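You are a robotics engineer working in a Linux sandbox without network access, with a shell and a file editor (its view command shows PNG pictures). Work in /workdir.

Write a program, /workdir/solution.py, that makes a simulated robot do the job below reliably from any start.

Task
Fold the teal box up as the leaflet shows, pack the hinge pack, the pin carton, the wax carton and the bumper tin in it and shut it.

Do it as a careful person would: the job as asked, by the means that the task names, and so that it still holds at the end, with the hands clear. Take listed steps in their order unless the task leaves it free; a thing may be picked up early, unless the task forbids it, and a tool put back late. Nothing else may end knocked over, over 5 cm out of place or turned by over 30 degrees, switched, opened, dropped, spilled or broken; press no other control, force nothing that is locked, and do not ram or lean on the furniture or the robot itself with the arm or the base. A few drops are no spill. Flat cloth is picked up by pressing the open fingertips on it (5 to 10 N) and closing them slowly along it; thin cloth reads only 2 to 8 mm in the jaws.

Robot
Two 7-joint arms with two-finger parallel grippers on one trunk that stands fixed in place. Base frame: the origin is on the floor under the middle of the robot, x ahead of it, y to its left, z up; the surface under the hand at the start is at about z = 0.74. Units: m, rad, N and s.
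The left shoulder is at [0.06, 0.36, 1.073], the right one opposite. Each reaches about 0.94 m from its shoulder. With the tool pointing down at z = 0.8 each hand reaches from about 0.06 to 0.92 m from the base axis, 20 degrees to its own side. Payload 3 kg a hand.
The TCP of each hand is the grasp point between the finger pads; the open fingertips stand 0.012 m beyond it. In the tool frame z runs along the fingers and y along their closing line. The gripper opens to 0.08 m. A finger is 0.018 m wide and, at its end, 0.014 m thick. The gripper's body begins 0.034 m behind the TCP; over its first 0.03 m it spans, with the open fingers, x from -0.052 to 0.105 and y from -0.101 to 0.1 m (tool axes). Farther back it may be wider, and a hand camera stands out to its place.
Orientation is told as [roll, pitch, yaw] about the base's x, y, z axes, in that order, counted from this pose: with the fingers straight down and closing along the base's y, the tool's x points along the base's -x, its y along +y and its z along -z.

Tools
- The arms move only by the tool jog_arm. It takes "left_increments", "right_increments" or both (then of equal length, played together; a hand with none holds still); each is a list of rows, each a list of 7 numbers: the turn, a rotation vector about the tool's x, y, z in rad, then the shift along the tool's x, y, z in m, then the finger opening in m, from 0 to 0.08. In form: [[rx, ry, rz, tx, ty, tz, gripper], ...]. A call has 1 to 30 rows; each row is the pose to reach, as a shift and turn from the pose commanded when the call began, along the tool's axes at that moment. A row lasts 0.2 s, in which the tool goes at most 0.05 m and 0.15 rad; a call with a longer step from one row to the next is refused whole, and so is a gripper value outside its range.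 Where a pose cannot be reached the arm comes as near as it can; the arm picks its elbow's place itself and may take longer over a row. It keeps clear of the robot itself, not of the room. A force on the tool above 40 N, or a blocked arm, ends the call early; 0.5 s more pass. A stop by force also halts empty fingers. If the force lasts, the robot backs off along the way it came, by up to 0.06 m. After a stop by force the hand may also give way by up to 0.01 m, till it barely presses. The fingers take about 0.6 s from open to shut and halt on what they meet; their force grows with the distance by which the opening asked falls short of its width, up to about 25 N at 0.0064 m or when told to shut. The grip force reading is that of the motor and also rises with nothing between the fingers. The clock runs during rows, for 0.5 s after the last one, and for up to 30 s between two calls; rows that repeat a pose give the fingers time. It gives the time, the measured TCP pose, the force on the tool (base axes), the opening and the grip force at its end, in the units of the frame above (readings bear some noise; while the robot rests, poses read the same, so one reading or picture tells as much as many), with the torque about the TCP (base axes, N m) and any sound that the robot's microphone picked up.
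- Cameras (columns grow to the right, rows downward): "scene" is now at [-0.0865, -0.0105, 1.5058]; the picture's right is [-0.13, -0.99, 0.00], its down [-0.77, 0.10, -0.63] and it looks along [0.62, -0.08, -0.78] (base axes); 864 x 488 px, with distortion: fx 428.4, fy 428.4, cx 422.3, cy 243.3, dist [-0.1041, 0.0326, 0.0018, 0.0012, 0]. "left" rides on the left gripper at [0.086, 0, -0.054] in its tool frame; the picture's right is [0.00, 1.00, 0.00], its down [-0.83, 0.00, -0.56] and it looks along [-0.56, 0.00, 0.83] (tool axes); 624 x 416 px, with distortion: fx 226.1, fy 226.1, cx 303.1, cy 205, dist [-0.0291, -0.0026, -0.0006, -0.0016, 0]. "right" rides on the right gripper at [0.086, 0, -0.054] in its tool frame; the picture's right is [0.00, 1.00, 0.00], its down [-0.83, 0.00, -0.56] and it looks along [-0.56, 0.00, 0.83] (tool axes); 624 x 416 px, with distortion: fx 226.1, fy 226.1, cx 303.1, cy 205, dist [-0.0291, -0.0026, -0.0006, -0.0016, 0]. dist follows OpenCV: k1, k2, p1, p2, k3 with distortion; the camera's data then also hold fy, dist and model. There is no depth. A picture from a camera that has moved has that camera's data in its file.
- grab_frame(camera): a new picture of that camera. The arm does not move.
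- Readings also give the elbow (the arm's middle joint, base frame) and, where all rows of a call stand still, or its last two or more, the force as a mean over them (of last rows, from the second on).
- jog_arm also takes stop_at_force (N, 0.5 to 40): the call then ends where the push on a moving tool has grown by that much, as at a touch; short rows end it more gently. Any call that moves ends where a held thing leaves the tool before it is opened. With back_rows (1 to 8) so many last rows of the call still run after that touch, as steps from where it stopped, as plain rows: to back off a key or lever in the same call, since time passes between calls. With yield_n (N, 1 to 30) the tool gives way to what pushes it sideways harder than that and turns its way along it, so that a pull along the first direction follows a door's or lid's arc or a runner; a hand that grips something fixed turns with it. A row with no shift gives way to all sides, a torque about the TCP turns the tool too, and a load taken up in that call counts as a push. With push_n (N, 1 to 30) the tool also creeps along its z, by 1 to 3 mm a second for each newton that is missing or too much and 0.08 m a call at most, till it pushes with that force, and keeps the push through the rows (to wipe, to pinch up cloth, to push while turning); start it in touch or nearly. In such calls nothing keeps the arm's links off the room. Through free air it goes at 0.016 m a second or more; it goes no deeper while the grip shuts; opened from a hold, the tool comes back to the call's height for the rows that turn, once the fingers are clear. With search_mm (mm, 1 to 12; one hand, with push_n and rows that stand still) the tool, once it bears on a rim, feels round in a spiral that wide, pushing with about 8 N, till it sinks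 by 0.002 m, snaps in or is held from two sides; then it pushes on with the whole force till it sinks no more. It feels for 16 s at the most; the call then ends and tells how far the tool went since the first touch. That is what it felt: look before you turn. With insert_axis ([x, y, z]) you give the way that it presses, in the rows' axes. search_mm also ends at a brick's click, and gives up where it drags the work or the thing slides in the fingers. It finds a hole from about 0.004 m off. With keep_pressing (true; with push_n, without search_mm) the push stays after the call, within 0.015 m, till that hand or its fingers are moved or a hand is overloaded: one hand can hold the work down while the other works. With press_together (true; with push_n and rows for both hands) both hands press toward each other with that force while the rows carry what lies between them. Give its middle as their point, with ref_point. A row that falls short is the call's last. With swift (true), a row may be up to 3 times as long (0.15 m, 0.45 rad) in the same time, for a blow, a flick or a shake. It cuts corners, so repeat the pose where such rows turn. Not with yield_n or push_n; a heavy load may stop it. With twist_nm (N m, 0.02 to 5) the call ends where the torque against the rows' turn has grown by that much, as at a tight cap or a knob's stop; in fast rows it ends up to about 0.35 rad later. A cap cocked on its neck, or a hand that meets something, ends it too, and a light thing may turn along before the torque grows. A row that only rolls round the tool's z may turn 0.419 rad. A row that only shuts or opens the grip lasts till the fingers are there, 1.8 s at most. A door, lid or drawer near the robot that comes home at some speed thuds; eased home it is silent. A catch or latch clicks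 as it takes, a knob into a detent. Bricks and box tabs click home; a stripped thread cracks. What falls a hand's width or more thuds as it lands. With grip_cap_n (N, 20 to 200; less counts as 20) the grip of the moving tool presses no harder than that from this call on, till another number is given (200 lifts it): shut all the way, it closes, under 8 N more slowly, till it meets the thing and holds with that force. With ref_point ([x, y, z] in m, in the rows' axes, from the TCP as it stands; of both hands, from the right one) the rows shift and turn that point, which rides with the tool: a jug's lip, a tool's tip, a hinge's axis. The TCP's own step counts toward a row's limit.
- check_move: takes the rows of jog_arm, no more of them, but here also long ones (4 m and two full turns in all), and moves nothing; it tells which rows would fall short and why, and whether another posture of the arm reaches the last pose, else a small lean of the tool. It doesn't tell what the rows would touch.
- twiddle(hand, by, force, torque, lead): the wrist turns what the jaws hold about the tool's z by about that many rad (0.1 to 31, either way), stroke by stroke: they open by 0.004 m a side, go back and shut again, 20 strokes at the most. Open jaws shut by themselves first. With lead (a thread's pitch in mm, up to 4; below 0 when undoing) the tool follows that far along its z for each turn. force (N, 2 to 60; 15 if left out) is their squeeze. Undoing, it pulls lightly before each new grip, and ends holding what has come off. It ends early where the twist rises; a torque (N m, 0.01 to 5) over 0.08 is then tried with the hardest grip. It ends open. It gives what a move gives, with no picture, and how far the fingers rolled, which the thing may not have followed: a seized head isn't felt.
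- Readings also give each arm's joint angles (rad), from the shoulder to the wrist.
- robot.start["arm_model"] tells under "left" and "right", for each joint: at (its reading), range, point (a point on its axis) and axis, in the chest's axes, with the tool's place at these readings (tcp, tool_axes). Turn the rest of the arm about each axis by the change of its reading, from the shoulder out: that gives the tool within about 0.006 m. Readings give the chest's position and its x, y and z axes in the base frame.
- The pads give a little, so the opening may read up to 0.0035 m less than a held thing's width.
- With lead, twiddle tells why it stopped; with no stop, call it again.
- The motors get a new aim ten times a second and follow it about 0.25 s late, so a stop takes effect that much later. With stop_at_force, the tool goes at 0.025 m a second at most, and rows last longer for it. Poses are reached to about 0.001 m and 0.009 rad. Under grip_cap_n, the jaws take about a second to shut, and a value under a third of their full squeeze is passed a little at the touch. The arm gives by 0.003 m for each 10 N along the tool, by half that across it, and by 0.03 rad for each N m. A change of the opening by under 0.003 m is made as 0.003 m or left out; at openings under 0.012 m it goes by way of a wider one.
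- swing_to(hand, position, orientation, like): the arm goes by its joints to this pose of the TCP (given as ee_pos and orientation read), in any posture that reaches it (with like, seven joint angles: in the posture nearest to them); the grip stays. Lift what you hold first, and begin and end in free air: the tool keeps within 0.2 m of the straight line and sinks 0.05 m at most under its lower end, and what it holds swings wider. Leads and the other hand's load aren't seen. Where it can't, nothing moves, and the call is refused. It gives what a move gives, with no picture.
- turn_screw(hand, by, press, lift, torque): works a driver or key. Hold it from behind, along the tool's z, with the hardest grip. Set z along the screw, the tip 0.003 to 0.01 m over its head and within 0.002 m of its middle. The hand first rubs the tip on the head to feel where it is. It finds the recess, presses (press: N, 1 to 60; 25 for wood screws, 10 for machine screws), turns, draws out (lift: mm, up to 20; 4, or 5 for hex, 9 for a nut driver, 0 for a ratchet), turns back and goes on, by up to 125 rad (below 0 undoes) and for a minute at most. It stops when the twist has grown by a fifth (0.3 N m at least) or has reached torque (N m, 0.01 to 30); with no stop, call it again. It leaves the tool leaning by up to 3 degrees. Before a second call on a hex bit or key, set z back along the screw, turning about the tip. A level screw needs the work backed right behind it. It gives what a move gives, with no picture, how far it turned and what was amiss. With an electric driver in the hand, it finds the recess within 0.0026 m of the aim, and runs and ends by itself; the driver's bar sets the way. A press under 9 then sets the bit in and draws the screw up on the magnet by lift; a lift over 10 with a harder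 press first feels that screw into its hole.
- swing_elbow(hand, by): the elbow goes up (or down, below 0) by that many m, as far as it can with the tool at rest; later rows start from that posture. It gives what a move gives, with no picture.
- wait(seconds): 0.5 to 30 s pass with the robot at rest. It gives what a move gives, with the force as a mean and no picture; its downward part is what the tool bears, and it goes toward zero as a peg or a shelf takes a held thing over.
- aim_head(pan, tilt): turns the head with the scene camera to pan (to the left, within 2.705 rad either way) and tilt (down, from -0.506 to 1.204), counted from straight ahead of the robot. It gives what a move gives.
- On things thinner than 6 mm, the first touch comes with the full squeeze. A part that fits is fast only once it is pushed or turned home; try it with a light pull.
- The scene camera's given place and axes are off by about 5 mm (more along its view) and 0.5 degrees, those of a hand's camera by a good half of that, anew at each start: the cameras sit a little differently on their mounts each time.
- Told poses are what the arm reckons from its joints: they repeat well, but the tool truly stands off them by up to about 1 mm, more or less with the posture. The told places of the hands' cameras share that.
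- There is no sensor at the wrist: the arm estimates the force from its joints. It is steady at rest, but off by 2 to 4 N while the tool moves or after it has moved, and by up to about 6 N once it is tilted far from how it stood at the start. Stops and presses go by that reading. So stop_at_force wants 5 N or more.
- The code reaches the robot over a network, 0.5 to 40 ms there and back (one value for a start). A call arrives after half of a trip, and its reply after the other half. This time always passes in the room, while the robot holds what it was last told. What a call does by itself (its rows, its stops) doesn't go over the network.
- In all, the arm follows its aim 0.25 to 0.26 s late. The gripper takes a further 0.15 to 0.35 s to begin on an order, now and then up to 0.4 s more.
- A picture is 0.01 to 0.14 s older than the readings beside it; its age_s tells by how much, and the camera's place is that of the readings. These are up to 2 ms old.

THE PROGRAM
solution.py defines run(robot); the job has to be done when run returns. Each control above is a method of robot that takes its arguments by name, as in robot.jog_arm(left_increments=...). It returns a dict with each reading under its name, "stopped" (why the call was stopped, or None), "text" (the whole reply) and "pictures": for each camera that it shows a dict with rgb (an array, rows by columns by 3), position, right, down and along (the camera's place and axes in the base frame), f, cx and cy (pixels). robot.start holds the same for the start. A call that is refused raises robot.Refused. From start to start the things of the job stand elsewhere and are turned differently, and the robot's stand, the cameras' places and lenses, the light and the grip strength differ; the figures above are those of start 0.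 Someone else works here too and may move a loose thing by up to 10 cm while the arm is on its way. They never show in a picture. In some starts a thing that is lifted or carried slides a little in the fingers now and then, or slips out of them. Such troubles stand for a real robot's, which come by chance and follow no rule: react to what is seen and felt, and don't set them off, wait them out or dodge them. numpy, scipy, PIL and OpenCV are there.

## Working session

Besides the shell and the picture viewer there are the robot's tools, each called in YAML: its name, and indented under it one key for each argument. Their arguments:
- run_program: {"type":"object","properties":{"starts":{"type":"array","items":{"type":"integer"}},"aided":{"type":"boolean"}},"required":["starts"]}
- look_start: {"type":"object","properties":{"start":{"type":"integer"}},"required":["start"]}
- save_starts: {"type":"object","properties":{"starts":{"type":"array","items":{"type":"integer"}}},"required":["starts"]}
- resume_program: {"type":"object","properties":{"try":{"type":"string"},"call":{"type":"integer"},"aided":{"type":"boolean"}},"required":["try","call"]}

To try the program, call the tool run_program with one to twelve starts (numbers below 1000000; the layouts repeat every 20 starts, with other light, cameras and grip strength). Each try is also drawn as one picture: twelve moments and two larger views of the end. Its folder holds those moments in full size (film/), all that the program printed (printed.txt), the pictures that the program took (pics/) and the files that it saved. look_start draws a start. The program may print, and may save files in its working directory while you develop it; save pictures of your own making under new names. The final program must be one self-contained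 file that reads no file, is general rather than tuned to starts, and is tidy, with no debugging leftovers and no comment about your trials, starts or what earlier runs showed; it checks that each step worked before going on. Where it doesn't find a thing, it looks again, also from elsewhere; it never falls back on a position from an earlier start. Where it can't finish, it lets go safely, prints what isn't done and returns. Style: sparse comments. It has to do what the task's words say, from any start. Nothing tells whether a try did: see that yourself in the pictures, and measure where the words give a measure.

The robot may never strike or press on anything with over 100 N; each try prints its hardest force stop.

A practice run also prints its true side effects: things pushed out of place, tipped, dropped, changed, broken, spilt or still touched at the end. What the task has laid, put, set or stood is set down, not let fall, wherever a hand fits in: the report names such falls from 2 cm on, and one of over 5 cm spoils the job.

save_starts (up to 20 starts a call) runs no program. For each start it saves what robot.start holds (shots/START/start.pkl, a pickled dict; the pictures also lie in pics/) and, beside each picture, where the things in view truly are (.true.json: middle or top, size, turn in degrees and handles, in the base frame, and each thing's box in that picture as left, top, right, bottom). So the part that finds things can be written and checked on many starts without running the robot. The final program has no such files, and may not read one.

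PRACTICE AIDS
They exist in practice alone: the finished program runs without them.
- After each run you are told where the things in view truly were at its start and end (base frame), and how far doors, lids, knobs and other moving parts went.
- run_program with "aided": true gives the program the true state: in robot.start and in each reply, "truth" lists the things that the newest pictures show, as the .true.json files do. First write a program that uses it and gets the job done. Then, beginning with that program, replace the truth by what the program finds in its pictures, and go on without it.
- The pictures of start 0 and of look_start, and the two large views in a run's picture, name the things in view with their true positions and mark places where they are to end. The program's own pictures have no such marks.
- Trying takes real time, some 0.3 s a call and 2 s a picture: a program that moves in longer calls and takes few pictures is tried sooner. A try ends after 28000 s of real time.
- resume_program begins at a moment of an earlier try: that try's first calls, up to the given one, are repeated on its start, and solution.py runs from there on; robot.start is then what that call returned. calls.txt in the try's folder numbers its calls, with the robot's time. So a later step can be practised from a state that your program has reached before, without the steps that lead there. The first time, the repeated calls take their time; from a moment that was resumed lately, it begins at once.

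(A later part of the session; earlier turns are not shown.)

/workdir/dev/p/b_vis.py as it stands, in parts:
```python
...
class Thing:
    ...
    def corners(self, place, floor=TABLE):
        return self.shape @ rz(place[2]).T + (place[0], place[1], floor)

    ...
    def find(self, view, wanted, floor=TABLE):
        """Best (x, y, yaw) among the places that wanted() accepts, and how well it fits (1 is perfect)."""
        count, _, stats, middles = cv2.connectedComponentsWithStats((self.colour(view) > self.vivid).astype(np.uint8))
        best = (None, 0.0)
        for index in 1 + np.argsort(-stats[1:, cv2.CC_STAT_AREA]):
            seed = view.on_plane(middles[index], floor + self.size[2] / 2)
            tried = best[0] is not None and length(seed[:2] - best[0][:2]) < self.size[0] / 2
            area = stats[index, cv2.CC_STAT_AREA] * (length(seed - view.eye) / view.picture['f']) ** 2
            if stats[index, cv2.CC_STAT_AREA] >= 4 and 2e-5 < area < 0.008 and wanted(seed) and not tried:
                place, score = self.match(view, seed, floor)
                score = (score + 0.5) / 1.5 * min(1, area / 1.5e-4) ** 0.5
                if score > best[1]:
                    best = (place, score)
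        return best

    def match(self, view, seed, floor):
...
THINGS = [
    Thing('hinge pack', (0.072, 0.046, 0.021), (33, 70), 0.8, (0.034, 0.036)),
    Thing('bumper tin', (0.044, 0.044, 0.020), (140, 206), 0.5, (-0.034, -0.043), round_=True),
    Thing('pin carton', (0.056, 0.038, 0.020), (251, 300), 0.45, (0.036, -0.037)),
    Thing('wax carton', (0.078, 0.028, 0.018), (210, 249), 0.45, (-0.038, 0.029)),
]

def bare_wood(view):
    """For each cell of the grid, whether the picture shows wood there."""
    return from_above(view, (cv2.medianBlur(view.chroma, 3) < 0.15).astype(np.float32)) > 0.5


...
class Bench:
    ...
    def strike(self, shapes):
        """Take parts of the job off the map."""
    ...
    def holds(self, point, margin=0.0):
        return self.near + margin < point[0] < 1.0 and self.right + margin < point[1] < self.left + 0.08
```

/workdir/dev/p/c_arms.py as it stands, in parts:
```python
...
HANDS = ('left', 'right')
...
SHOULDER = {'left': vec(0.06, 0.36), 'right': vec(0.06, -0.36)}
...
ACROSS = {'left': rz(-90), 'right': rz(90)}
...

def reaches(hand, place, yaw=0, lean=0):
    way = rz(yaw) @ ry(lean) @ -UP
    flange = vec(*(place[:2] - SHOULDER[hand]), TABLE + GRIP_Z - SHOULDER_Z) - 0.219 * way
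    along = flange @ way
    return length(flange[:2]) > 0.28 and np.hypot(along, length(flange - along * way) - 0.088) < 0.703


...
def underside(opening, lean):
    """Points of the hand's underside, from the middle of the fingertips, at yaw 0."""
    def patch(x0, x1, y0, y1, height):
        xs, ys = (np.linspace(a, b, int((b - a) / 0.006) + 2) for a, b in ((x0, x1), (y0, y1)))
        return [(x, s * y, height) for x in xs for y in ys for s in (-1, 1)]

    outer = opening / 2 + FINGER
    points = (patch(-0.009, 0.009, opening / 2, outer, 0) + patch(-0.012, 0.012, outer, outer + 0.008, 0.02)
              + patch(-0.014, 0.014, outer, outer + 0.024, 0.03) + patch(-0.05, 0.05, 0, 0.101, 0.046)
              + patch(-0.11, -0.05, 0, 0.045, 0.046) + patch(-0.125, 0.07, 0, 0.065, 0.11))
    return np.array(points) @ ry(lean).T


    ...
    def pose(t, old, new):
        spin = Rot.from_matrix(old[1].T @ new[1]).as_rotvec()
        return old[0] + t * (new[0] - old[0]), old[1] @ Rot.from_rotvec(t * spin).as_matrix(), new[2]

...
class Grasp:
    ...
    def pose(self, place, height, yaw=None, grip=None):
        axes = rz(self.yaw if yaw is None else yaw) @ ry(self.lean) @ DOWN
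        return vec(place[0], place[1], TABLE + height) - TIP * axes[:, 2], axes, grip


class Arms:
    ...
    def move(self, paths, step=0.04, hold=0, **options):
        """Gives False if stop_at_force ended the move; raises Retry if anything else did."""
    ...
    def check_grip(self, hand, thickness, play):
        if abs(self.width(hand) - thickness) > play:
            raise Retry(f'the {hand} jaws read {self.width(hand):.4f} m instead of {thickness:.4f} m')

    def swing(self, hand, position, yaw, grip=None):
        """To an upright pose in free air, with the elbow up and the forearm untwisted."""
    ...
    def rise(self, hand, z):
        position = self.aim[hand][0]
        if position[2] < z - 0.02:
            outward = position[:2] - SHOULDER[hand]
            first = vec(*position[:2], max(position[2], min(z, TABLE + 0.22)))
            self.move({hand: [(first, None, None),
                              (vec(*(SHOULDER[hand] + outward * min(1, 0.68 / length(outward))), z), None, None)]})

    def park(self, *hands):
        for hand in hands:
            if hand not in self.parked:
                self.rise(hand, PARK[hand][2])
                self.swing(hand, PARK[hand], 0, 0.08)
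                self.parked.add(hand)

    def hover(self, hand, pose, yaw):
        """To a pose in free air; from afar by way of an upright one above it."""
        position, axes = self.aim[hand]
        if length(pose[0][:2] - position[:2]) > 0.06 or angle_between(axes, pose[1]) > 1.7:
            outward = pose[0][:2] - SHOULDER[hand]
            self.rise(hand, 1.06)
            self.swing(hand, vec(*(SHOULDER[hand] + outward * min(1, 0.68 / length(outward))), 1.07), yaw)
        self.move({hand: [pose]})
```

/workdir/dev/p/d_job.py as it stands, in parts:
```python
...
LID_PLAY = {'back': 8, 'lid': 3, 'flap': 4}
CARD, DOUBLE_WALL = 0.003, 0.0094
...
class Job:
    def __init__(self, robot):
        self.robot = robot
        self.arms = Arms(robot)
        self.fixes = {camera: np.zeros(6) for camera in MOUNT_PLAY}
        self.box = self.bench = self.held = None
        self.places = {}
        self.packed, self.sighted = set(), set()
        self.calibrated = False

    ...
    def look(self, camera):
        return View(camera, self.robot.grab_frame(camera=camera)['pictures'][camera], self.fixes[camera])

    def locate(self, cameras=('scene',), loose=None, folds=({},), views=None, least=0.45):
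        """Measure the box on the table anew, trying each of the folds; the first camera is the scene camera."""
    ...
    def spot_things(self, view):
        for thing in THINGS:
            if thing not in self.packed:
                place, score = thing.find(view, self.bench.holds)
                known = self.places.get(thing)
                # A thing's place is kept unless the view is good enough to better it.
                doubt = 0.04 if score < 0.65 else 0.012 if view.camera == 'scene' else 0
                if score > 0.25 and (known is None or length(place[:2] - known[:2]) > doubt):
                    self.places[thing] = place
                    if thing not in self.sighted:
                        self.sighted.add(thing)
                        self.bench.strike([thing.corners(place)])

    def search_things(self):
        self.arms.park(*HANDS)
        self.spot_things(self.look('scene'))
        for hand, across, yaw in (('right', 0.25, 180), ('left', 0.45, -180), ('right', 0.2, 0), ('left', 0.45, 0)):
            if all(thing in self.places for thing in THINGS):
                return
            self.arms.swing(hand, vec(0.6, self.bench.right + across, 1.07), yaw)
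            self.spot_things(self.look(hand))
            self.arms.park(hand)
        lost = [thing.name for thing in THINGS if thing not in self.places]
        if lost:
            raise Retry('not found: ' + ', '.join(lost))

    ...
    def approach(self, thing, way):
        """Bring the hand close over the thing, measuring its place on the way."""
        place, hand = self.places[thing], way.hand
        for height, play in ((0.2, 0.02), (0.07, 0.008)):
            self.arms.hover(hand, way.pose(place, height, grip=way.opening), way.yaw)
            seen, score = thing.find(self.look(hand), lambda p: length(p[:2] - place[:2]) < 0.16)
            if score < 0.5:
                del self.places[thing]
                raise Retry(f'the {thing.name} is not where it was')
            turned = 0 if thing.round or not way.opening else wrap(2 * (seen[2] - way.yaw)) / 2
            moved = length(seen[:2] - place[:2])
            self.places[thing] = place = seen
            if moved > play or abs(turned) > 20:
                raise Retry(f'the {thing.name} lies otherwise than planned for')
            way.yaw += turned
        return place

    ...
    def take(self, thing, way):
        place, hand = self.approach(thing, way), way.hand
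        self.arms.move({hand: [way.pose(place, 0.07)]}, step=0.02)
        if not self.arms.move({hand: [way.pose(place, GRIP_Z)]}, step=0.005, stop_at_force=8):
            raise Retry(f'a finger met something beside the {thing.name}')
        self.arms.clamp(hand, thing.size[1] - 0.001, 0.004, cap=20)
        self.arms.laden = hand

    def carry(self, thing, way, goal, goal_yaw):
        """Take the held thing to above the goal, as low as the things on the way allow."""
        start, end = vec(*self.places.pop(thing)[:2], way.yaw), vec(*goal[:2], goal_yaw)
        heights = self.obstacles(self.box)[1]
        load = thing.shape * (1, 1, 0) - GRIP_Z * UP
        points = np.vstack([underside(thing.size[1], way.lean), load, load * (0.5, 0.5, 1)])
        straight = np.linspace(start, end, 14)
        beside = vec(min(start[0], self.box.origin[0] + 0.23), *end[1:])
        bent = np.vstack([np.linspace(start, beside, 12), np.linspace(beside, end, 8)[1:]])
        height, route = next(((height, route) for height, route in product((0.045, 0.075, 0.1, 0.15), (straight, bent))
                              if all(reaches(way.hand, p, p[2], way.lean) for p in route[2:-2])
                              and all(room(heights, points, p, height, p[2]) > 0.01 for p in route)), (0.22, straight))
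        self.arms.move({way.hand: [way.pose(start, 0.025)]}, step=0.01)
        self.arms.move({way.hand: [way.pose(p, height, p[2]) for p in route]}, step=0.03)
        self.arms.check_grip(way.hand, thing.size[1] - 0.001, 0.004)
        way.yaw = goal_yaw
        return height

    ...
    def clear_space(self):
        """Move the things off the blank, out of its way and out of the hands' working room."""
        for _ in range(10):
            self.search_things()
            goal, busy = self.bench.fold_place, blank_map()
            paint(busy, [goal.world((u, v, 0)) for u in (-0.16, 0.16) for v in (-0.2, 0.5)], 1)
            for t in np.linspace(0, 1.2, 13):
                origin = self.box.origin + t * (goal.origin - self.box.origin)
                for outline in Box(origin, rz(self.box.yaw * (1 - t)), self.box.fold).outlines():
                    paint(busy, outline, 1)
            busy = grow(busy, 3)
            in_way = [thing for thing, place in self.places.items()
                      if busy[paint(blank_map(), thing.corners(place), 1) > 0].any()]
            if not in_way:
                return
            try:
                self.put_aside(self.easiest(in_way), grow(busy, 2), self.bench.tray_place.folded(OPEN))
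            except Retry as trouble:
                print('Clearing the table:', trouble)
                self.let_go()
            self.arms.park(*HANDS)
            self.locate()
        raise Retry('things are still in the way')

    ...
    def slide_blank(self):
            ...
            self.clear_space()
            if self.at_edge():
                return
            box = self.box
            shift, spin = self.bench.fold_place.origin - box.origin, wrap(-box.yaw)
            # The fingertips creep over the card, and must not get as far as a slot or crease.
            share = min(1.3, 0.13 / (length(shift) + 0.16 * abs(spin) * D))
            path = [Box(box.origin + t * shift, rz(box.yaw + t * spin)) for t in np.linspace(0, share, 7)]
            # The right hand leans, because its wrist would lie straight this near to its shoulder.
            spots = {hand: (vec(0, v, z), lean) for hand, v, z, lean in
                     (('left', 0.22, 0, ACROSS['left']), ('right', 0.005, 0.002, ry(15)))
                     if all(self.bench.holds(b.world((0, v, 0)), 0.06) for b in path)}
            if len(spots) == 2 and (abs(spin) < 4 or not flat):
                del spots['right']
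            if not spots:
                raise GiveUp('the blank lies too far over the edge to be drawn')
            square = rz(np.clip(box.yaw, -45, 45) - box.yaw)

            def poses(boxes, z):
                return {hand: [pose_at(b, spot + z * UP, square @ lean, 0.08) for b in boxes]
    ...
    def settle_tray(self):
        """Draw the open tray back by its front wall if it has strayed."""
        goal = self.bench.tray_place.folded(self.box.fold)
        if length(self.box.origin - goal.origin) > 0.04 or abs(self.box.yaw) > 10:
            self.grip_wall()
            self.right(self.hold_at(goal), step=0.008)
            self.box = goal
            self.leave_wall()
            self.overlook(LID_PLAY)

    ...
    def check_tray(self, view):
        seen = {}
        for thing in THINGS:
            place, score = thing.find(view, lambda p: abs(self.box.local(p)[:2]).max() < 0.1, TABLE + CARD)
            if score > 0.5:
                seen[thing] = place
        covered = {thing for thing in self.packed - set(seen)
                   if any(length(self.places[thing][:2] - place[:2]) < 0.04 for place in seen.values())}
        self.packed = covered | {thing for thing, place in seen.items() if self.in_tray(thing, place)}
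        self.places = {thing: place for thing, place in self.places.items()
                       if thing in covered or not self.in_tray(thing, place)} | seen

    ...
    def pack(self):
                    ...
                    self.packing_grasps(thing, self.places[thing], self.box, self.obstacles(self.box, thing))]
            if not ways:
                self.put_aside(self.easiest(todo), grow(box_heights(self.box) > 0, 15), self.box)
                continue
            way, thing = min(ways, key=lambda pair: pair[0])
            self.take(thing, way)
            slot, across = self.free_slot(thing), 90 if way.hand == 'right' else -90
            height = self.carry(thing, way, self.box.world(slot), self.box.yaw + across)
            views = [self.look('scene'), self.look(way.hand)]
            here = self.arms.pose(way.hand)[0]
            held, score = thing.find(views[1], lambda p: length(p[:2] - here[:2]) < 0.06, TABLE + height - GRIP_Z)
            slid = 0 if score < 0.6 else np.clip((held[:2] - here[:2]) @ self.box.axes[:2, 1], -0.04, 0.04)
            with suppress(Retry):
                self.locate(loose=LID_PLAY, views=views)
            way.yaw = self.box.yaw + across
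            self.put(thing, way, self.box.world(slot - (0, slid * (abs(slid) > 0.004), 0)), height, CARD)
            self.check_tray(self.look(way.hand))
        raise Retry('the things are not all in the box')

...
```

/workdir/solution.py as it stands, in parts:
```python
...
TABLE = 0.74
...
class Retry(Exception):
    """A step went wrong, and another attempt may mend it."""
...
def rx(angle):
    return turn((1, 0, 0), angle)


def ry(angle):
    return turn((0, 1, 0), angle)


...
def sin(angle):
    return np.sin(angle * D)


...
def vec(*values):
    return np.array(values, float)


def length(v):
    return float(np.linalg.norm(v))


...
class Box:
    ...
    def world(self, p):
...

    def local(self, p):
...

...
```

```bash
cd /workdir && cp -r dev/p /tmp/p_073 && python - <<'E'
import re
def sub(f,a,b,n=1):
    s=open(f).read(); assert s.count(a)==n,(f,a,s.count(a)); open(f,'w').write(s.replace(a,b))
B,C,J='dev/p/b_vis.py','dev/p/c_arms.py','dev/p/d_job.py'
sub(B,"""                if score > best[1]:
                    best = (place, score)
        return best
""","""                if score > best[1] and wanted(vec(*place[:2], seed[2])):
                    best = (place, score)
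        return best
""")
sub(B,'''def bare_wood(view):''','''def find_things(view, things, wanted, floor=TABLE):
    """Place and score of each thing seen; a spot goes to the thing that fits it best."""
    first = {thing: thing.find(view, lambda p: wanted(thing, p), floor) for thing in things}
    found = {}
    for thing in sorted(things, key=lambda t: -first[t][1]):
        place, score = first[thing]
        taken = [there for there, _ in found.values()]
        if score and near_any(place, taken):
            place, score = thing.find(view, lambda p: wanted(thing, p) and not near_any(p, taken), floor)
        if score > 0.25:
            found[thing] = (place, score)
    return found


def near_any(place, others):
    return any(length(place[:2] - other[:2]) < 0.025 for other in others)


def bare_wood(view):''')

sub(C,"return length(flange[:2]) > 0.28 and","return length(flange[:2]) > 0.32 and")
sub(C,'''    """Points of the hand's underside, from the middle of the fingertips, at yaw 0."""''',
'''    """Points of the hand's underside and of the gap in its jaws, from the middle of the fingertips, at yaw 0."""''')
sub(C,"patch(-0.009, 0.009, opening / 2, outer, 0)","patch(-0.009, 0.009, 0, outer, 0)")
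sub(C,'''def reaches(hand''','''def ringed(hand, place, z, far=0.68):
    """The nearest point at height z that is neither too near to the shoulder nor too far from it."""
    outward = place[:2] - SHOULDER[hand]
    return vec(*(SHOULDER[hand] + outward * np.clip(length(outward), 0.34, far) / length(outward)), z)


def reaches(hand''')
sub(C,'''            outward = position[:2] - SHOULDER[hand]
            first = vec(*position[:2], max(position[2], min(z, TABLE + 0.22)))
            self.move({hand: [(first, None, None),
                              (vec(*(SHOULDER[hand] + outward * min(1, 0.68 / length(outward))), z), None, None)]})
''','''            first = ringed(hand, position, max(position[2], min(z, TABLE + 0.22)), far=1)
            self.move({hand: [(first, None, None), (ringed(hand, position, z), None, None)]})
''')
sub(C,'''            outward = pose[0][:2] - SHOULDER[hand]
            self.rise(hand, 1.06)
            self.swing(hand, vec(*(SHOULDER[hand] + outward * min(1, 0.68 / length(outward))), 1.07), yaw)
''','''            self.rise(hand, 1.06)
            self.swing(hand, ringed(hand, pose[0], 1.07), yaw)
''')

sub(J,'''        for thing in THINGS:
            if thing not in self.packed:
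                place, score = thing.find(view, self.bench.holds)
                known = self.places.get(thing)
                # A thing's place is kept unless the view is good enough to better it.
                doubt = 0.04 if score < 0.65 else 0.012 if view.camera == 'scene' else 0
                if score > 0.25 and (known is None or length(place[:2] - known[:2]) > doubt):
                    self.places[thing] = place
                    if thing not in self.sighted:
                        self.sighted.add(thing)
                        self.bench.strike([thing.corners(place)])
''','''        afar = view.camera == 'scene'

        def wanted(thing, point):
            ruled_out = [self.places[other] for other in self.packed] + self.missed[thing] * afar
            return self.bench.holds(point) and not near_any(point, ruled_out)

        for thing, (place, score) in find_things(view, [t for t in THINGS if t not in self.packed], wanted).items():
            known = self.places.get(thing)
            # A thing's place is kept unless the view is good enough to better it.
            if known is None or score > 0.7 and length(place[:2] - known[:2]) > 0.012 * afar:
                self.places[thing] = place
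                if thing not in self.sighted:
                    self.sighted.add(thing)
                    self.bench.strike([thing.corners(place)])
''')
sub(J,'''        self.places = {}
''','''        self.places = {}
        self.missed = {thing: [] for thing in THINGS}
''')
sub(J,'''                del self.places[thing]
                raise Retry(f'the {thing.name} is not where it was')''','''                self.missed[thing].append(self.places.pop(thing))
                raise Retry(f'the {thing.name} is not where it was')''')
sub(J,"thing.size[1] - 0.001, 0.004, cap=20)","thing.size[1] - 0.0012, 0.002, cap=20)")
sub(J,"self.arms.check_grip(way.hand, thing.size[1] - 0.001, 0.004)","self.arms.check_grip(way.hand, thing.size[1] - 0.0012, 0.004)")
sub(J,'''            # The right hand leans, because its wrist would lie straight this near to its shoulder.
            spots = {hand: (vec(0, v, z), lean) for hand, v, z, lean in
                     (('left', 0.22, 0, ACROSS['left']), ('right', 0.005, 0.002, ry(15)))
''','''            # Near its shoulder a hand leans, so that the wrist stays bent.
            slant = np.interp(length(box.world((0, 0.22, 0))[:2] - SHOULDER['left']), (0.45, 0.55), (15, 0))
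            spots = {hand: (vec(0, v, z), lean) for hand, v, z, lean in
                     (('left', 0.225, 0.008 * sin(slant), rx(slant) @ ACROSS['left']), ('right', 0.005, 0.002, ry(15)))
''')
sub(J,"length(self.box.origin - goal.origin) > 0.04 or","length(self.box.origin - goal.origin) > 0.025 or")
sub(J,'''        seen = {}
        for thing in THINGS:
            place, score = thing.find(view, lambda p: abs(self.box.local(p)[:2]).max() < 0.1, TABLE + CARD)
            if score > 0.5:
                seen[thing] = place
''','''        found = find_things(view, THINGS, lambda _, p: abs(self.box.local(p)[:2]).max() < 0.1, TABLE + CARD)
        seen = {thing: place for thing, (place, score) in found.items() if score > 0.5}
''')
sub(J,'''            self.search_things()
            self.locate(loose=LID_PLAY)
            todo''','''            self.arms.park(*HANDS)
            if self.locate(loose=LID_PLAY) > 0.01:
                raise Retry('the box has moved')
            self.search_things()
            todo''')
sub(J,'''            self.check_tray(self.look(way.hand))
''','''            views = [self.look('scene'), self.look(way.hand)]
            if self.locate(loose=LID_PLAY, views=views) > 0.01:
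                raise Retry('the box has moved')
            self.check_tray(views[1])
''')
E
python dev/mk.py && grep -n "self.missed\|near_any" solution.py | head
```

```text
500:        if score and near_any(place, taken):
501:            place, score = thing.find(view, lambda p: wanted(thing, p) and not near_any(p, taken), floor)
507:def near_any(place, others):
859:        self.missed = {thing: [] for thing in THINGS}
934:            ruled_out = [self.places[other] for other in self.packed] + self.missed[thing] * afar
935:            return self.bench.holds(point) and not near_any(point, ruled_out)
1026:                self.missed[thing].append(self.places.pop(thing))
```

run_program:
  starts: [112,128,105,111,114,116]
  aided: true

```text
start 112: the program ran to its end; ended at 921 s after 482 calls; force stops 0; side effects: none; picture: runs/074_start112/film.png
truly, at the start (base frame, m): teal box middle [0.426, -0.221, 0.741], turned 2.0 degrees; hinge pack middle [0.696, -0.067, 0.75], turned -72.0 degrees; teal box inside top [0.426, -0.219, 0.743], turned 2.0 degrees; pin carton middle [0.709, -0.189, 0.75], turned -78.0 degrees; wax carton middle [0.613, 0.015, 0.749], turned -2.0 degrees; bumper tin middle [0.713, 0.059, 0.75], turned 119.0 degrees; leaflet middle [0.518, 0.238, 0.873], turned -4.0 degrees; teal box right front ear middle [0.551, -0.33, 0.741], turned to -0.0 degrees (shut 90.0, open 0.0); teal box wall top middle [0.431, -0.36, 0.741], turned to -0.0 degrees (shut 90.0, open 0.0); teal box inner wall middle [0.431, -0.387, 0.741], turned to -0.0 degrees (shut 90.0, open 0.0); teal box front wall middle [0.43, -0.332, 0.741], turned to -0.0 degrees (shut 90.0, open 0.0); teal box right lid wing middle [0.531, 0.003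, 0.741], turned to 0.0 degrees (shut 90.0, open 0.0); teal box lid flap middle [0.417, 0.098, 0.741], turned to 0.0 degrees (shut 90.0, open 0.0); teal box right side middle [0.548, -0.217, 0.741], turned to 0.0 degrees (shut 90.0, open 0.0); leg socket middle [0.795, 0.128, 0.76], turned 0.0 degrees; leg socket middle [0.795, 0.042, 0.76], turned 0.0 degrees
truly, at the end (base frame, m): teal box middle [0.456, -0.3, 0.741], turned 0.0 degrees; hinge pack middle [0.49, -0.262, 0.753], turned -90.0 degrees; teal box inside top [0.456, -0.298, 0.743], turned 0.0 degrees; pin carton middle [0.493, -0.335, 0.753], turned -90.0 degrees; wax carton middle [0.418, -0.269, 0.752], turned -90.0 degrees; bumper tin middle [0.422, -0.342, 0.753], turned 88.0 degrees; leaflet middle [0.518, 0.238, 0.873], turned -4.0 degrees; teal box wall top middle [0.456, -0.383, 0.791], turned to 83.7 degrees (shut 90.0, open 0.0); teal box front wall middle [0.456, -0.386, 0.766], turned to 89.4 degrees (shut 90.0, open 0.0); teal box left front ear middle [0.389, -0.383, 0.766], turned to 89.6 degrees (shut 90.0, open 0.0); teal box inner wall middle [0.456, -0.379, 0.767], turned to 95.4 degrees (shut 90.0, open 0.0); teal box lid flap middle [0.456, -0.375, 0.766], turned to 85.8 degrees (shut 90.0, open 0.0); teal box right front ear middle [0.524, -0.383, 0.766], turned to 89.6 degrees (shut 90.0, open 0.0); teal box lid middle [0.456, -0.292, 0.788], turned to 93.9 degrees (shut 90.0, open 0.0); teal box left lid wing middle [0.364, -0.295, 0.769], turned to 88.5 degrees (shut 90.0, open 0.0); teal box left side middle [0.36, -0.299, 0.766], turned to 89.5 degrees (shut 90.0, open 0.0)
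truly, parts that move: teal box right front ear turns from 90 (shut) to 0 (open) degrees: -0 at the start, -1.7 to 135.1 on the way, 89.6 at the end; teal box wall top turns from 90 (shut) to 0 (open) degrees: -0 at the start, -11.7 to 97.6 on the way, 83.7 at the end; teal box inner wall turns from 90 (shut) to 0 (open) degrees: -0 at the start, -12 to 109.1 on the way, 95.4 at the end; teal box front wall turns from 90 (shut) to 0 (open) degrees: -0 at the start, -9.2 to 91.3 on the way, 89.4 at the end; teal box right lid wing turns from 90 (shut) to 0 (open) degrees: 0 at the start, -0.3 to 155.1 on the way, 92.1 at the end; teal box lid flap turns from 90 (shut) to 0 (open) degrees: 0 at the start, 0 to 110.8 on the way, 85.8 at the end; teal box right side turns from 90 (shut) to 0 (open) degrees: 0 at the start, 0 to 135.7 on the way, 89.5 at the end; teal box left front ear turns from 90 (shut) to 0 (open) degrees: -0 at the start, -9.2 to 135.5 on the way, 89.6 at the end
Trouble in the step "fold the wings and the flap": stopped in row 5 (right hand): the held thing left the tool; the commanded pose is now the measured one
The box is folded, packed and shut.

start 128: the program ran to its end; ended at 988 s after 527 calls; force stops 0; side effects: none; picture: runs/074_start128/film.png
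truly, at the start (base frame, m): teal box middle [0.49, -0.053, 0.741], turned 39.0 degrees; hinge pack middle [0.744, 0.178, 0.75], turned 111.0 degrees; teal box inside top [0.489, -0.051, 0.743], turned 39.0 degrees; pin carton middle [0.698, 0.022, 0.75], turned 3.0 degrees; wax carton middle [0.606, 0.153, 0.749], turned -40.0 degrees; bumper tin middle [0.762, -0.063, 0.75], turned 142.0 degrees; leaflet middle [0.535, 0.349, 0.873], turned -3.0 degrees; teal box inner wall middle [0.594, -0.183, 0.741], turned to -0.0 degrees (shut 90.0, open 0.0); teal box wall top middle [0.577, -0.161, 0.741], turned to -0.0 degrees (shut 90.0, open 0.0); teal box right lid wing middle [0.439, 0.189, 0.741], turned to 0.0 degrees (shut 90.0, open 0.0); teal box front wall middle [0.559, -0.14, 0.741], turned to -0.0 degrees (shut 90.0, open 0.0); teal box left front ear middle [0.465, -0.216, 0.741], turned to -0.0 degrees (shut 90.0, open 0.0); teal box right back ear middle [0.515, 0.109, 0.741], turned to 0.0 degrees (shut 90.0, open 0.0); teal box lid middle [0.354, 0.117, 0.741], turned to 0.0 degrees (shut 90.0, open 0.0); teal box right front ear middle [0.655, -0.065, 0.741], turned to -0.0 degrees (shut 90.0, open 0.0); teal box lid flap middle [0.291, 0.197, 0.741], turned to 0.0 degrees (shut 90.0, open 0.0)
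truly, at the end (base frame, m): teal box middle [0.458, -0.214, 0.741], turned 0.0 degrees; hinge pack middle [0.493, -0.169, 0.753], turned 90.0 degrees; teal box inside top [0.458, -0.212, 0.743], turned 0.0 degrees; pin carton middle [0.494, -0.244, 0.753], turned -90.0 degrees; wax carton middle [0.419, -0.189, 0.752], turned -90.0 degrees; bumper tin middle [0.422, -0.257, 0.753], turned 146.0 degrees; leaflet middle [0.535, 0.349, 0.873], turned -3.0 degrees; teal box wall top middle [0.457, -0.298, 0.791], turned to 84.2 degrees (shut 90.0, open 0.0); teal box front wall middle [0.457, -0.301, 0.766], turned to 89.4 degrees (shut 90.0, open 0.0); teal box inner wall middle [0.457, -0.294, 0.767], turned to 95.0 degrees (shut 90.0, open 0.0); teal box lid flap middle [0.457, -0.289, 0.766], turned to 85.9 degrees (shut 90.0, open 0.0); teal box right front ear middle [0.525, -0.298, 0.766], turned to 89.6 degrees (shut 90.0, open 0.0); teal box lid middle [0.458, -0.207, 0.788], turned to 93.9 degrees (shut 90.0, open 0.0); teal box left side middle [0.361, -0.214, 0.766], turned to 89.5 degrees (shut 90.0, open 0.0); teal box left lid wing middle [0.366, -0.209, 0.769], turned to 91.0 degrees (shut 90.0, open 0.0)
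truly, parts that move: teal box inner wall turns from 90 (shut) to 0 (open) degrees: -0 at the start, -12.1 to 111.4 on the way, 95 at the end; teal box wall top turns from 90 (shut) to 0 (open) degrees: -0 at the start, -11.7 to 98.4 on the way, 84.2 at the end; teal box right lid wing turns from 90 (shut) to 0 (open) degrees: 0 at the start, -0.2 to 147.8 on the way, 87.8 at the end; teal box front wall turns from 90 (shut) to 0 (open) degrees: -0 at the start, -9.2 to 91.3 on the way, 89.4 at the end; teal box left front ear turns from 90 (shut) to 0 (open) degrees: -0 at the start, -5.3 to 135.3 on the way, 89.6 at the end; teal box right back ear turns from 90 (shut) to 0 (open) degrees: 0 at the start, -3.2 to 149.1 on the way, 89.4 at the end; teal box lid turns from 90 (shut) to 0 (open) degrees: 0 at the start, -1.6 to 93.9 on the way, 93.9 at the end; teal box right front ear turns from 90 (shut) to 0 (open) degrees: -0 at the start, -3 to 135.1 on the way, 89.6 at the end
Trouble in the step "pack the things": the bumper tin lies otherwise than planned for
The box is folded, packed and shut.

start 105: the program ran to its end; ended at 915 s after 482 calls; force stops 0; side effects: none; picture: runs/074_start105/film.png
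truly, at the start (base frame, m): teal box middle [0.389, -0.187, 0.741], turned -8.0 degrees; hinge pack middle [0.623, -0.119, 0.75], turned -13.0 degrees; teal box inside top [0.39, -0.185, 0.743], turned -8.0 degrees; pin carton middle [0.68, 0.118, 0.75], turned -75.0 degrees; wax carton middle [0.604, -0.031, 0.749], turned -86.0 degrees; bumper tin middle [0.713, -0.069, 0.75], turned -57.0 degrees; leaflet middle [0.467, 0.308, 0.873], turned 2.0 degrees; teal box right lid wing middle [0.531, 0.015, 0.741], turned to 0.0 degrees (shut 90.0, open 0.0); teal box lid flap middle [0.435, 0.128, 0.741], turned to 0.0 degrees (shut 90.0, open 0.0); leg socket middle [0.795, 0.092, 0.76], turned 0.0 degrees; leg socket middle [0.795, 0.178, 0.76], turned 0.0 degrees; teal box right front ear middle [0.493, -0.316, 0.741], turned to -0.0 degrees (shut 90.0, open 0.0); teal box lid middle [0.421, 0.028, 0.741], turned to 0.0 degrees (shut 90.0, open 0.0); leg socket middle [0.795, 0.006, 0.76], turned 0.0 degrees; teal box right side middle [0.509, -0.204, 0.741], turned to 0.0 degrees (shut 90.0, open 0.0); teal box front wall middle [0.373, -0.297, 0.741], turned to -0.0 degrees (shut 90.0, open 0.0)
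truly, at the end (base frame, m): teal box middle [0.458, -0.228, 0.741], turned 0.0 degrees; hinge pack middle [0.493, -0.191, 0.753], turned -90.0 degrees; teal box inside top [0.458, -0.227, 0.743], turned 0.0 degrees; pin carton middle [0.495, -0.264, 0.753], turned -90.0 degrees; wax carton middle [0.42, -0.197, 0.752], turned -90.0 degrees; bumper tin middle [0.425, -0.271, 0.753], turned -87.0 degrees; leaflet middle [0.467, 0.308, 0.873], turned 2.0 degrees; teal box wall top middle [0.459, -0.312, 0.791], turned to 83.8 degrees (shut 90.0, open 0.0); teal box front wall middle [0.459, -0.315, 0.766], turned to 89.4 degrees (shut 90.0, open 0.0); teal box left front ear middle [0.391, -0.312, 0.766], turned to 89.6 degrees (shut 90.0, open 0.0); teal box inner wall middle [0.459, -0.308, 0.767], turned to 95.3 degrees (shut 90.0, open 0.0); teal box lid flap middle [0.459, -0.303, 0.767], turned to 86.1 degrees (shut 90.0, open 0.0); teal box right front ear middle [0.526, -0.311, 0.766], turned to 89.6 degrees (shut 90.0, open 0.0); teal box lid middle [0.458, -0.221, 0.789], turned to 93.6 degrees (shut 90.0, open 0.0); teal box left lid wing middle [0.366, -0.224, 0.77], turned to 89.7 degrees (shut 90.0, open 0.0); teal box left side middle [0.362, -0.229, 0.766], turned to 89.4 degrees (shut 90.0, open 0.0)
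truly, parts that move: teal box right lid wing turns from 90 (shut) to 0 (open) degrees: 0 at the start, -0.3 to 148 on the way, 87.8 at the end; teal box lid flap turns from 90 (shut) to 0 (open) degrees: 0 at the start, 0 to 108.6 on the way, 86.1 at the end; teal box right front ear turns from 90 (shut) to 0 (open) degrees: -0 at the start, -2.4 to 135.1 on the way, 89.6 at the end; teal box lid turns from 90 (shut) to 0 (open) degrees: 0 at the start, -1.6 to 93.6 on the way, 93.6 at the end; teal box right side turns from 90 (shut) to 0 (open) degrees: 0 at the start, 0 to 136.2 on the way, 89.4 at the end; teal box front wall turns from 90 (shut) to 0 (open) degrees: -0 at the start, -9.1 to 91.3 on the way, 89.4 at the end; teal box wall top turns from 90 (shut) to 0 (open) degrees: -0 at the start, -11.5 to 98.4 on the way, 83.8 at the end; teal box inner wall turns from 90 (shut) to 0 (open) degrees: -0 at the start, -11.9 to 109.8 on the way, 95.3 at the end
The box is folded, packed and shut.

start 111: the program ran to its end; ended at 1309 s after 768 calls; force stops 0; side effects: none; picture: runs/074_start111/film.png
truly, at the start (base frame, m): teal box middle [0.433, -0.162, 0.742], turned -25.0 degrees; hinge pack middle [0.705, 0.048, 0.752], turned 168.0 degrees; teal box inside top [0.434, -0.161, 0.743], turned -25.0 degrees; pin carton middle [0.675, -0.157, 0.75], turned -92.0 degrees; wax carton middle [0.748, -0.046, 0.749], turned 155.0 degrees; bumper tin middle [0.686, 0.143, 0.75], turned 92.0 degrees; teal box right front ear middle [0.495, -0.315, 0.741], turned to 0.0 degrees (shut 90.0, open 0.0); leaflet middle [0.546, 0.342, 0.873], turned -5.0 degrees; teal box right side middle [0.543, -0.213, 0.742], turned to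 -0.0 degrees (shut 90.0, open 0.0); teal box lid flap middle [0.568, 0.127, 0.741], turned to 0.0 degrees (shut 90.0, open 0.0); leg socket middle [0.845, 0.142, 0.76], turned 0.0 degrees; leg socket middle [0.845, 0.228, 0.76], turned 0.0 degrees; leg socket middle [0.845, 0.056, 0.76], turned 0.0 degrees; teal box right lid wing middle [0.627, -0.009, 0.741], turned to -0.0 degrees (shut 90.0, open 0.0); teal box right back ear middle [0.589, -0.113, 0.742], turned to 0.0 degrees (shut 90.0, open 0.0); teal box lid middle [0.525, 0.035, 0.742], turned to -0.0 degrees (shut 90.0, open 0.0)
truly, at the end (base frame, m): teal box middle [0.457, -0.208, 0.741], turned 0.0 degrees; hinge pack middle [0.491, -0.166, 0.753], turned 90.0 degrees; teal box inside top [0.457, -0.206, 0.743], turned 0.0 degrees; pin carton middle [0.494, -0.244, 0.753], turned -90.0 degrees; wax carton middle [0.42, -0.181, 0.752], turned 90.0 degrees; leaflet middle [0.546, 0.342, 0.873], turned -5.0 degrees; teal box lid flap middle [0.458, 0.052, 0.886], turned to 50.5 degrees (shut 90.0, open 0.0); teal box wall top middle [0.457, -0.291, 0.791], turned to 83.4 degrees (shut 90.0, open 0.0); teal box front wall middle [0.457, -0.295, 0.766], turned to 89.4 degrees (shut 90.0, open 0.0); teal box inner wall middle [0.457, -0.287, 0.767], turned to 95.7 degrees (shut 90.0, open 0.0); teal box left lid wing middle [0.366, -0.024, 0.836], turned to 91.0 degrees (shut 90.0, open 0.0); teal box lid middle [0.457, -0.015, 0.818], turned to -0.7 degrees (shut 90.0, open 0.0); teal box left side middle [0.36, -0.207, 0.766], turned to 89.0 degrees (shut 90.0, open 0.0)
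truly, parts that move: teal box right front ear turns from 90 (shut) to 0 (open) degrees: 0 at the start, -1.6 to 135.4 on the way, 89.6 at the end; teal box right side turns from 90 (shut) to 0 (open) degrees: -0 at the start, -0 to 135.6 on the way, 89 at the end; teal box lid flap turns from 90 (shut) to 0 (open) degrees: 0 at the start, 0 to 97.1 on the way, 50.5 at the end; teal box right lid wing turns from 90 (shut) to 0 (open) degrees: -0 at the start, -0.5 to 147.5 on the way, 87.5 at the end; teal box right back ear turns from 90 (shut) to 0 (open) degrees: 0 at the start, -1.7 to 148.7 on the way, 87.3 at the end; teal box lid turns from 90 (shut) to 0 (open) degrees: -0 at the start, -1.6 to 4.7 on the way, -0.7 at the end; teal box front wall turns from 90 (shut) to 0 (open) degrees: 0 at the start, -9.3 to 91.3 on the way, 89.4 at the end; teal box wall top turns from 90 (shut) to 0 (open) degrees: 0 at the start, -11.8 to 98.2 on the way, 83.4 at the end
Clearing the table: stopped in row 6 (right hand): the held thing left the tool; the commanded pose is now the measured one
Trouble in the step "pack the things": the right jaws read 0.0000 m instead of 0.0368 m
Trouble in the step "pack the things": stopped in row 16 (left hand): the held thing left the tool; the commanded pose is now the measured one
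Trouble in the step "pack the things": the bumper tin is not where it was
Trouble in the step "pack the things": the bumper tin is not where it was
Trouble in the step "pack the things": the bumper tin is not where it was
Trouble in the step "pack the things": the bumper tin is not where it was
Trouble in the step "pack the things": the bumper tin is not where it was
Trouble in the step "pack the things": the bumper tin is not where it was
Trouble in the step "pack the things": the bumper tin is not where it was
Trouble in the step "pack the things": the bumper tin is not where it was
Trouble in the step "pack the things": the bumper tin is not where it was
Trouble in the step "pack the things": the bumper tin is not where it was
Trouble in the step "pack the things": the bumper tin is not where it was
Trouble in the step "pack the things": the bumper tin is not where it was
Trouble in the step "pack the things": the bumper tin is not where it was
Trouble in the step "pack the things": the bumper tin is not where it was
Not done: pack the things; shut the lid

start 114: the program ran to its end; ended at 885 s after 460 calls; force stops 0; side effects: none; picture: runs/074_start114/film.png
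truly, at the start (base frame, m): teal box middle [0.476, -0.144, 0.741], turned -10.0 degrees; hinge pack middle [0.761, -0.089, 0.75], turned 29.0 degrees; teal box inside top [0.476, -0.143, 0.743], turned -10.0 degrees; pin carton middle [0.697, 0.023, 0.75], turned 66.0 degrees; wax carton middle [0.759, 0.115, 0.749], turned 177.0 degrees; bumper tin middle [0.791, -0.002, 0.75], turned -93.0 degrees; leaflet middle [0.585, 0.354, 0.873], turned 0.0 degrees; teal box lid flap middle [0.529, 0.17, 0.741], turned to 0.0 degrees (shut 90.0, open 0.0); teal box right front ear middle [0.577, -0.275, 0.741], turned to -0.0 degrees (shut 90.0, open 0.0); teal box lid middle [0.512, 0.07, 0.741], turned to 0.0 degrees (shut 90.0, open 0.0); teal box right lid wing middle [0.622, 0.055, 0.741], turned to 0.0 degrees (shut 90.0, open 0.0); teal box right side middle [0.596, -0.165, 0.741], turned to 0.0 degrees (shut 90.0, open 0.0); teal box front wall middle [0.458, -0.254, 0.741], turned to -0.0 degrees (shut 90.0, open 0.0); teal box wall top middle [0.453, -0.282, 0.741], turned to -0.0 degrees (shut 90.0, open 0.0); teal box left lid wing middle [0.403, 0.092, 0.741], turned to 0.0 degrees (shut 90.0, open 0.0); teal box inner wall middle [0.448, -0.309, 0.741], turned to -0.0 degrees (shut 90.0, open 0.0)
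truly, at the end (base frame, m): teal box middle [0.462, -0.226, 0.741], turned 1.0 degrees; hinge pack middle [0.495, -0.181, 0.753], turned 90.0 degrees; teal box inside top [0.462, -0.224, 0.743], turned 1.0 degrees; pin carton middle [0.499, -0.26, 0.753], turned 92.0 degrees; wax carton middle [0.422, -0.191, 0.752], turned 91.0 degrees; leaflet middle [0.585, 0.354, 0.873], turned 0.0 degrees; teal box wall top middle [0.464, -0.309, 0.791], turned to 85.2 degrees (shut 90.0, open 0.0); teal box left front ear middle [0.396, -0.31, 0.766], turned to 89.6 degrees (shut 90.0, open 0.0); teal box front wall middle [0.464, -0.313, 0.766], turned to 89.4 degrees (shut 90.0, open 0.0); teal box inner wall middle [0.464, -0.305, 0.767], turned to 93.9 degrees (shut 90.0, open 0.0); teal box lid flap middle [0.464, -0.301, 0.767], turned to 86.0 degrees (shut 90.0, open 0.0); teal box lid middle [0.462, -0.219, 0.789], turned to 93.8 degrees (shut 90.0, open 0.0); teal box left lid wing middle [0.371, -0.223, 0.77], turned to 91.4 degrees (shut 90.0, open 0.0); teal box left side middle [0.365, -0.227, 0.766], turned to 89.4 degrees (shut 90.0, open 0.0)
truly, parts that move: teal box lid flap turns from 90 (shut) to 0 (open) degrees: 0 at the start, 0 to 107.2 on the way, 86 at the end; teal box right front ear turns from 90 (shut) to 0 (open) degrees: -0 at the start, -3.5 to 135.1 on the way, 89.6 at the end; teal box lid turns from 90 (shut) to 0 (open) degrees: 0 at the start, -1.6 to 93.8 on the way, 93.8 at the end; teal box right lid wing turns from 90 (shut) to 0 (open) degrees: 0 at the start, 0 to 153.2 on the way, 90.6 at the end; teal box right side turns from 90 (shut) to 0 (open) degrees: 0 at the start, 0 to 136.9 on the way, 89.4 at the end; teal box front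 wall turns from 90 (shut) to 0 (open) degrees: -0 at the start, -9.2 to 91.5 on the way, 89.4 at the end; teal box wall top turns from 90 (shut) to 0 (open) degrees: -0 at the start, -11.7 to 98.4 on the way, 85.2 at the end; teal box left lid wing turns from 90 (shut) to 0 (open) degrees: 0 at the start, 0 to 154.6 on the way, 91.4 at the end
Trouble in the step "fold the wings and the flap": the card met the table too soon
The box is folded, packed and shut.

start 116: the program ran to its end; ended at 925 s after 472 calls; force stops 1, the hardest at 40 N; side effects: none; picture: runs/074_start116/film.png
truly, at the start (base frame, m): teal box middle [0.456, -0.173, 0.741], turned 21.0 degrees; hinge pack middle [0.651, -0.007, 0.75], turned -172.0 degrees; teal box inside top [0.456, -0.171, 0.743], turned 21.0 degrees; pin carton middle [0.673, -0.088, 0.75], turned 176.0 degrees; wax carton middle [0.758, 0.076, 0.749], turned -149.0 degrees; bumper tin middle [0.639, 0.167, 0.75], turned -67.0 degrees; teal box front wall middle [0.497, -0.276, 0.741], turned to -0.0 degrees (shut 90.0, open 0.0); teal box wall top middle [0.507, -0.302, 0.741], turned to -0.0 degrees (shut 90.0, open 0.0); teal box inner wall middle [0.517, -0.328, 0.741], turned to -0.0 degrees (shut 90.0, open 0.0); teal box left front ear middle [0.385, -0.321, 0.741], turned to -0.0 degrees (shut 90.0, open 0.0); teal box right front ear middle [0.61, -0.233, 0.741], turned to -0.0 degrees (shut 90.0, open 0.0); teal box left side middle [0.343, -0.217, 0.741], turned to 0.0 degrees (shut 90.0, open 0.0); leaflet middle [0.523, 0.349, 0.873], turned 0.0 degrees; teal box right side middle [0.569, -0.128, 0.741], turned to 0.0 degrees (shut 90.0, open 0.0); teal box right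 lid wing middle [0.479, 0.073, 0.741], turned to 0.0 degrees (shut 90.0, open 0.0); teal box back wall middle [0.416, -0.069, 0.741], turned to -0.0 degrees (shut 90.0, open 0.0)
truly, at the end (base frame, m): teal box middle [0.46, -0.218, 0.741], turned 0.0 degrees; hinge pack middle [0.493, -0.178, 0.753], turned -90.0 degrees; teal box inside top [0.46, -0.216, 0.743], turned 0.0 degrees; pin carton middle [0.496, -0.254, 0.753], turned 91.0 degrees; wax carton middle [0.421, -0.181, 0.752], turned -90.0 degrees; bumper tin middle [0.426, -0.259, 0.753], turned -67.0 degrees; leaflet middle [0.523, 0.349, 0.873], turned 0.0 degrees; teal box wall top middle [0.46, -0.301, 0.791], turned to 84.6 degrees (shut 90.0, open 0.0); teal box front wall middle [0.46, -0.305, 0.766], turned to 89.4 degrees (shut 90.0, open 0.0); teal box left front ear middle [0.393, -0.301, 0.766], turned to 89.6 degrees (shut 90.0, open 0.0); teal box inner wall middle [0.46, -0.297, 0.767], turned to 94.5 degrees (shut 90.0, open 0.0); teal box lid flap middle [0.46, -0.293, 0.766], turned to 85.8 degrees (shut 90.0, open 0.0); teal box lid middle [0.46, -0.211, 0.788], turned to 93.9 degrees (shut 90.0, open 0.0); teal box left side middle [0.363, -0.218, 0.766], turned to 89.5 degrees (shut 90.0, open 0.0); teal box left lid wing middle [0.368, -0.214, 0.769], turned to 90.2 degrees (shut 90.0, open 0.0)
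truly, parts that move: teal box front wall turns from 90 (shut) to 0 (open) degrees: -0 at the start, -9 to 91.3 on the way, 89.4 at the end; teal box wall top turns from 90 (shut) to 0 (open) degrees: -0 at the start, -11.5 to 98.4 on the way, 84.6 at the end; teal box inner wall turns from 90 (shut) to 0 (open) degrees: -0 at the start, -11.8 to 109.2 on the way, 94.5 at the end; teal box left front ear turns from 90 (shut) to 0 (open) degrees: -0 at the start, -8.8 to 135.7 on the way, 89.6 at the end; teal box right front ear turns from 90 (shut) to 0 (open) degrees: -0 at the start, -2.7 to 134.9 on the way, 89.6 at the end; teal box left side turns from 90 (shut) to 0 (open) degrees: 0 at the start, -0.1 to 136.4 on the way, 89.5 at the end; teal box right side turns from 90 (shut) to 0 (open) degrees: 0 at the start, 0 to 136.4 on the way, 89.5 at the end; teal box right lid wing turns from 90 (shut) to 0 (open) degrees: 0 at the start, 0 to 151.6 on the way, 89.8 at the end
The box is folded, packed and shut.
```

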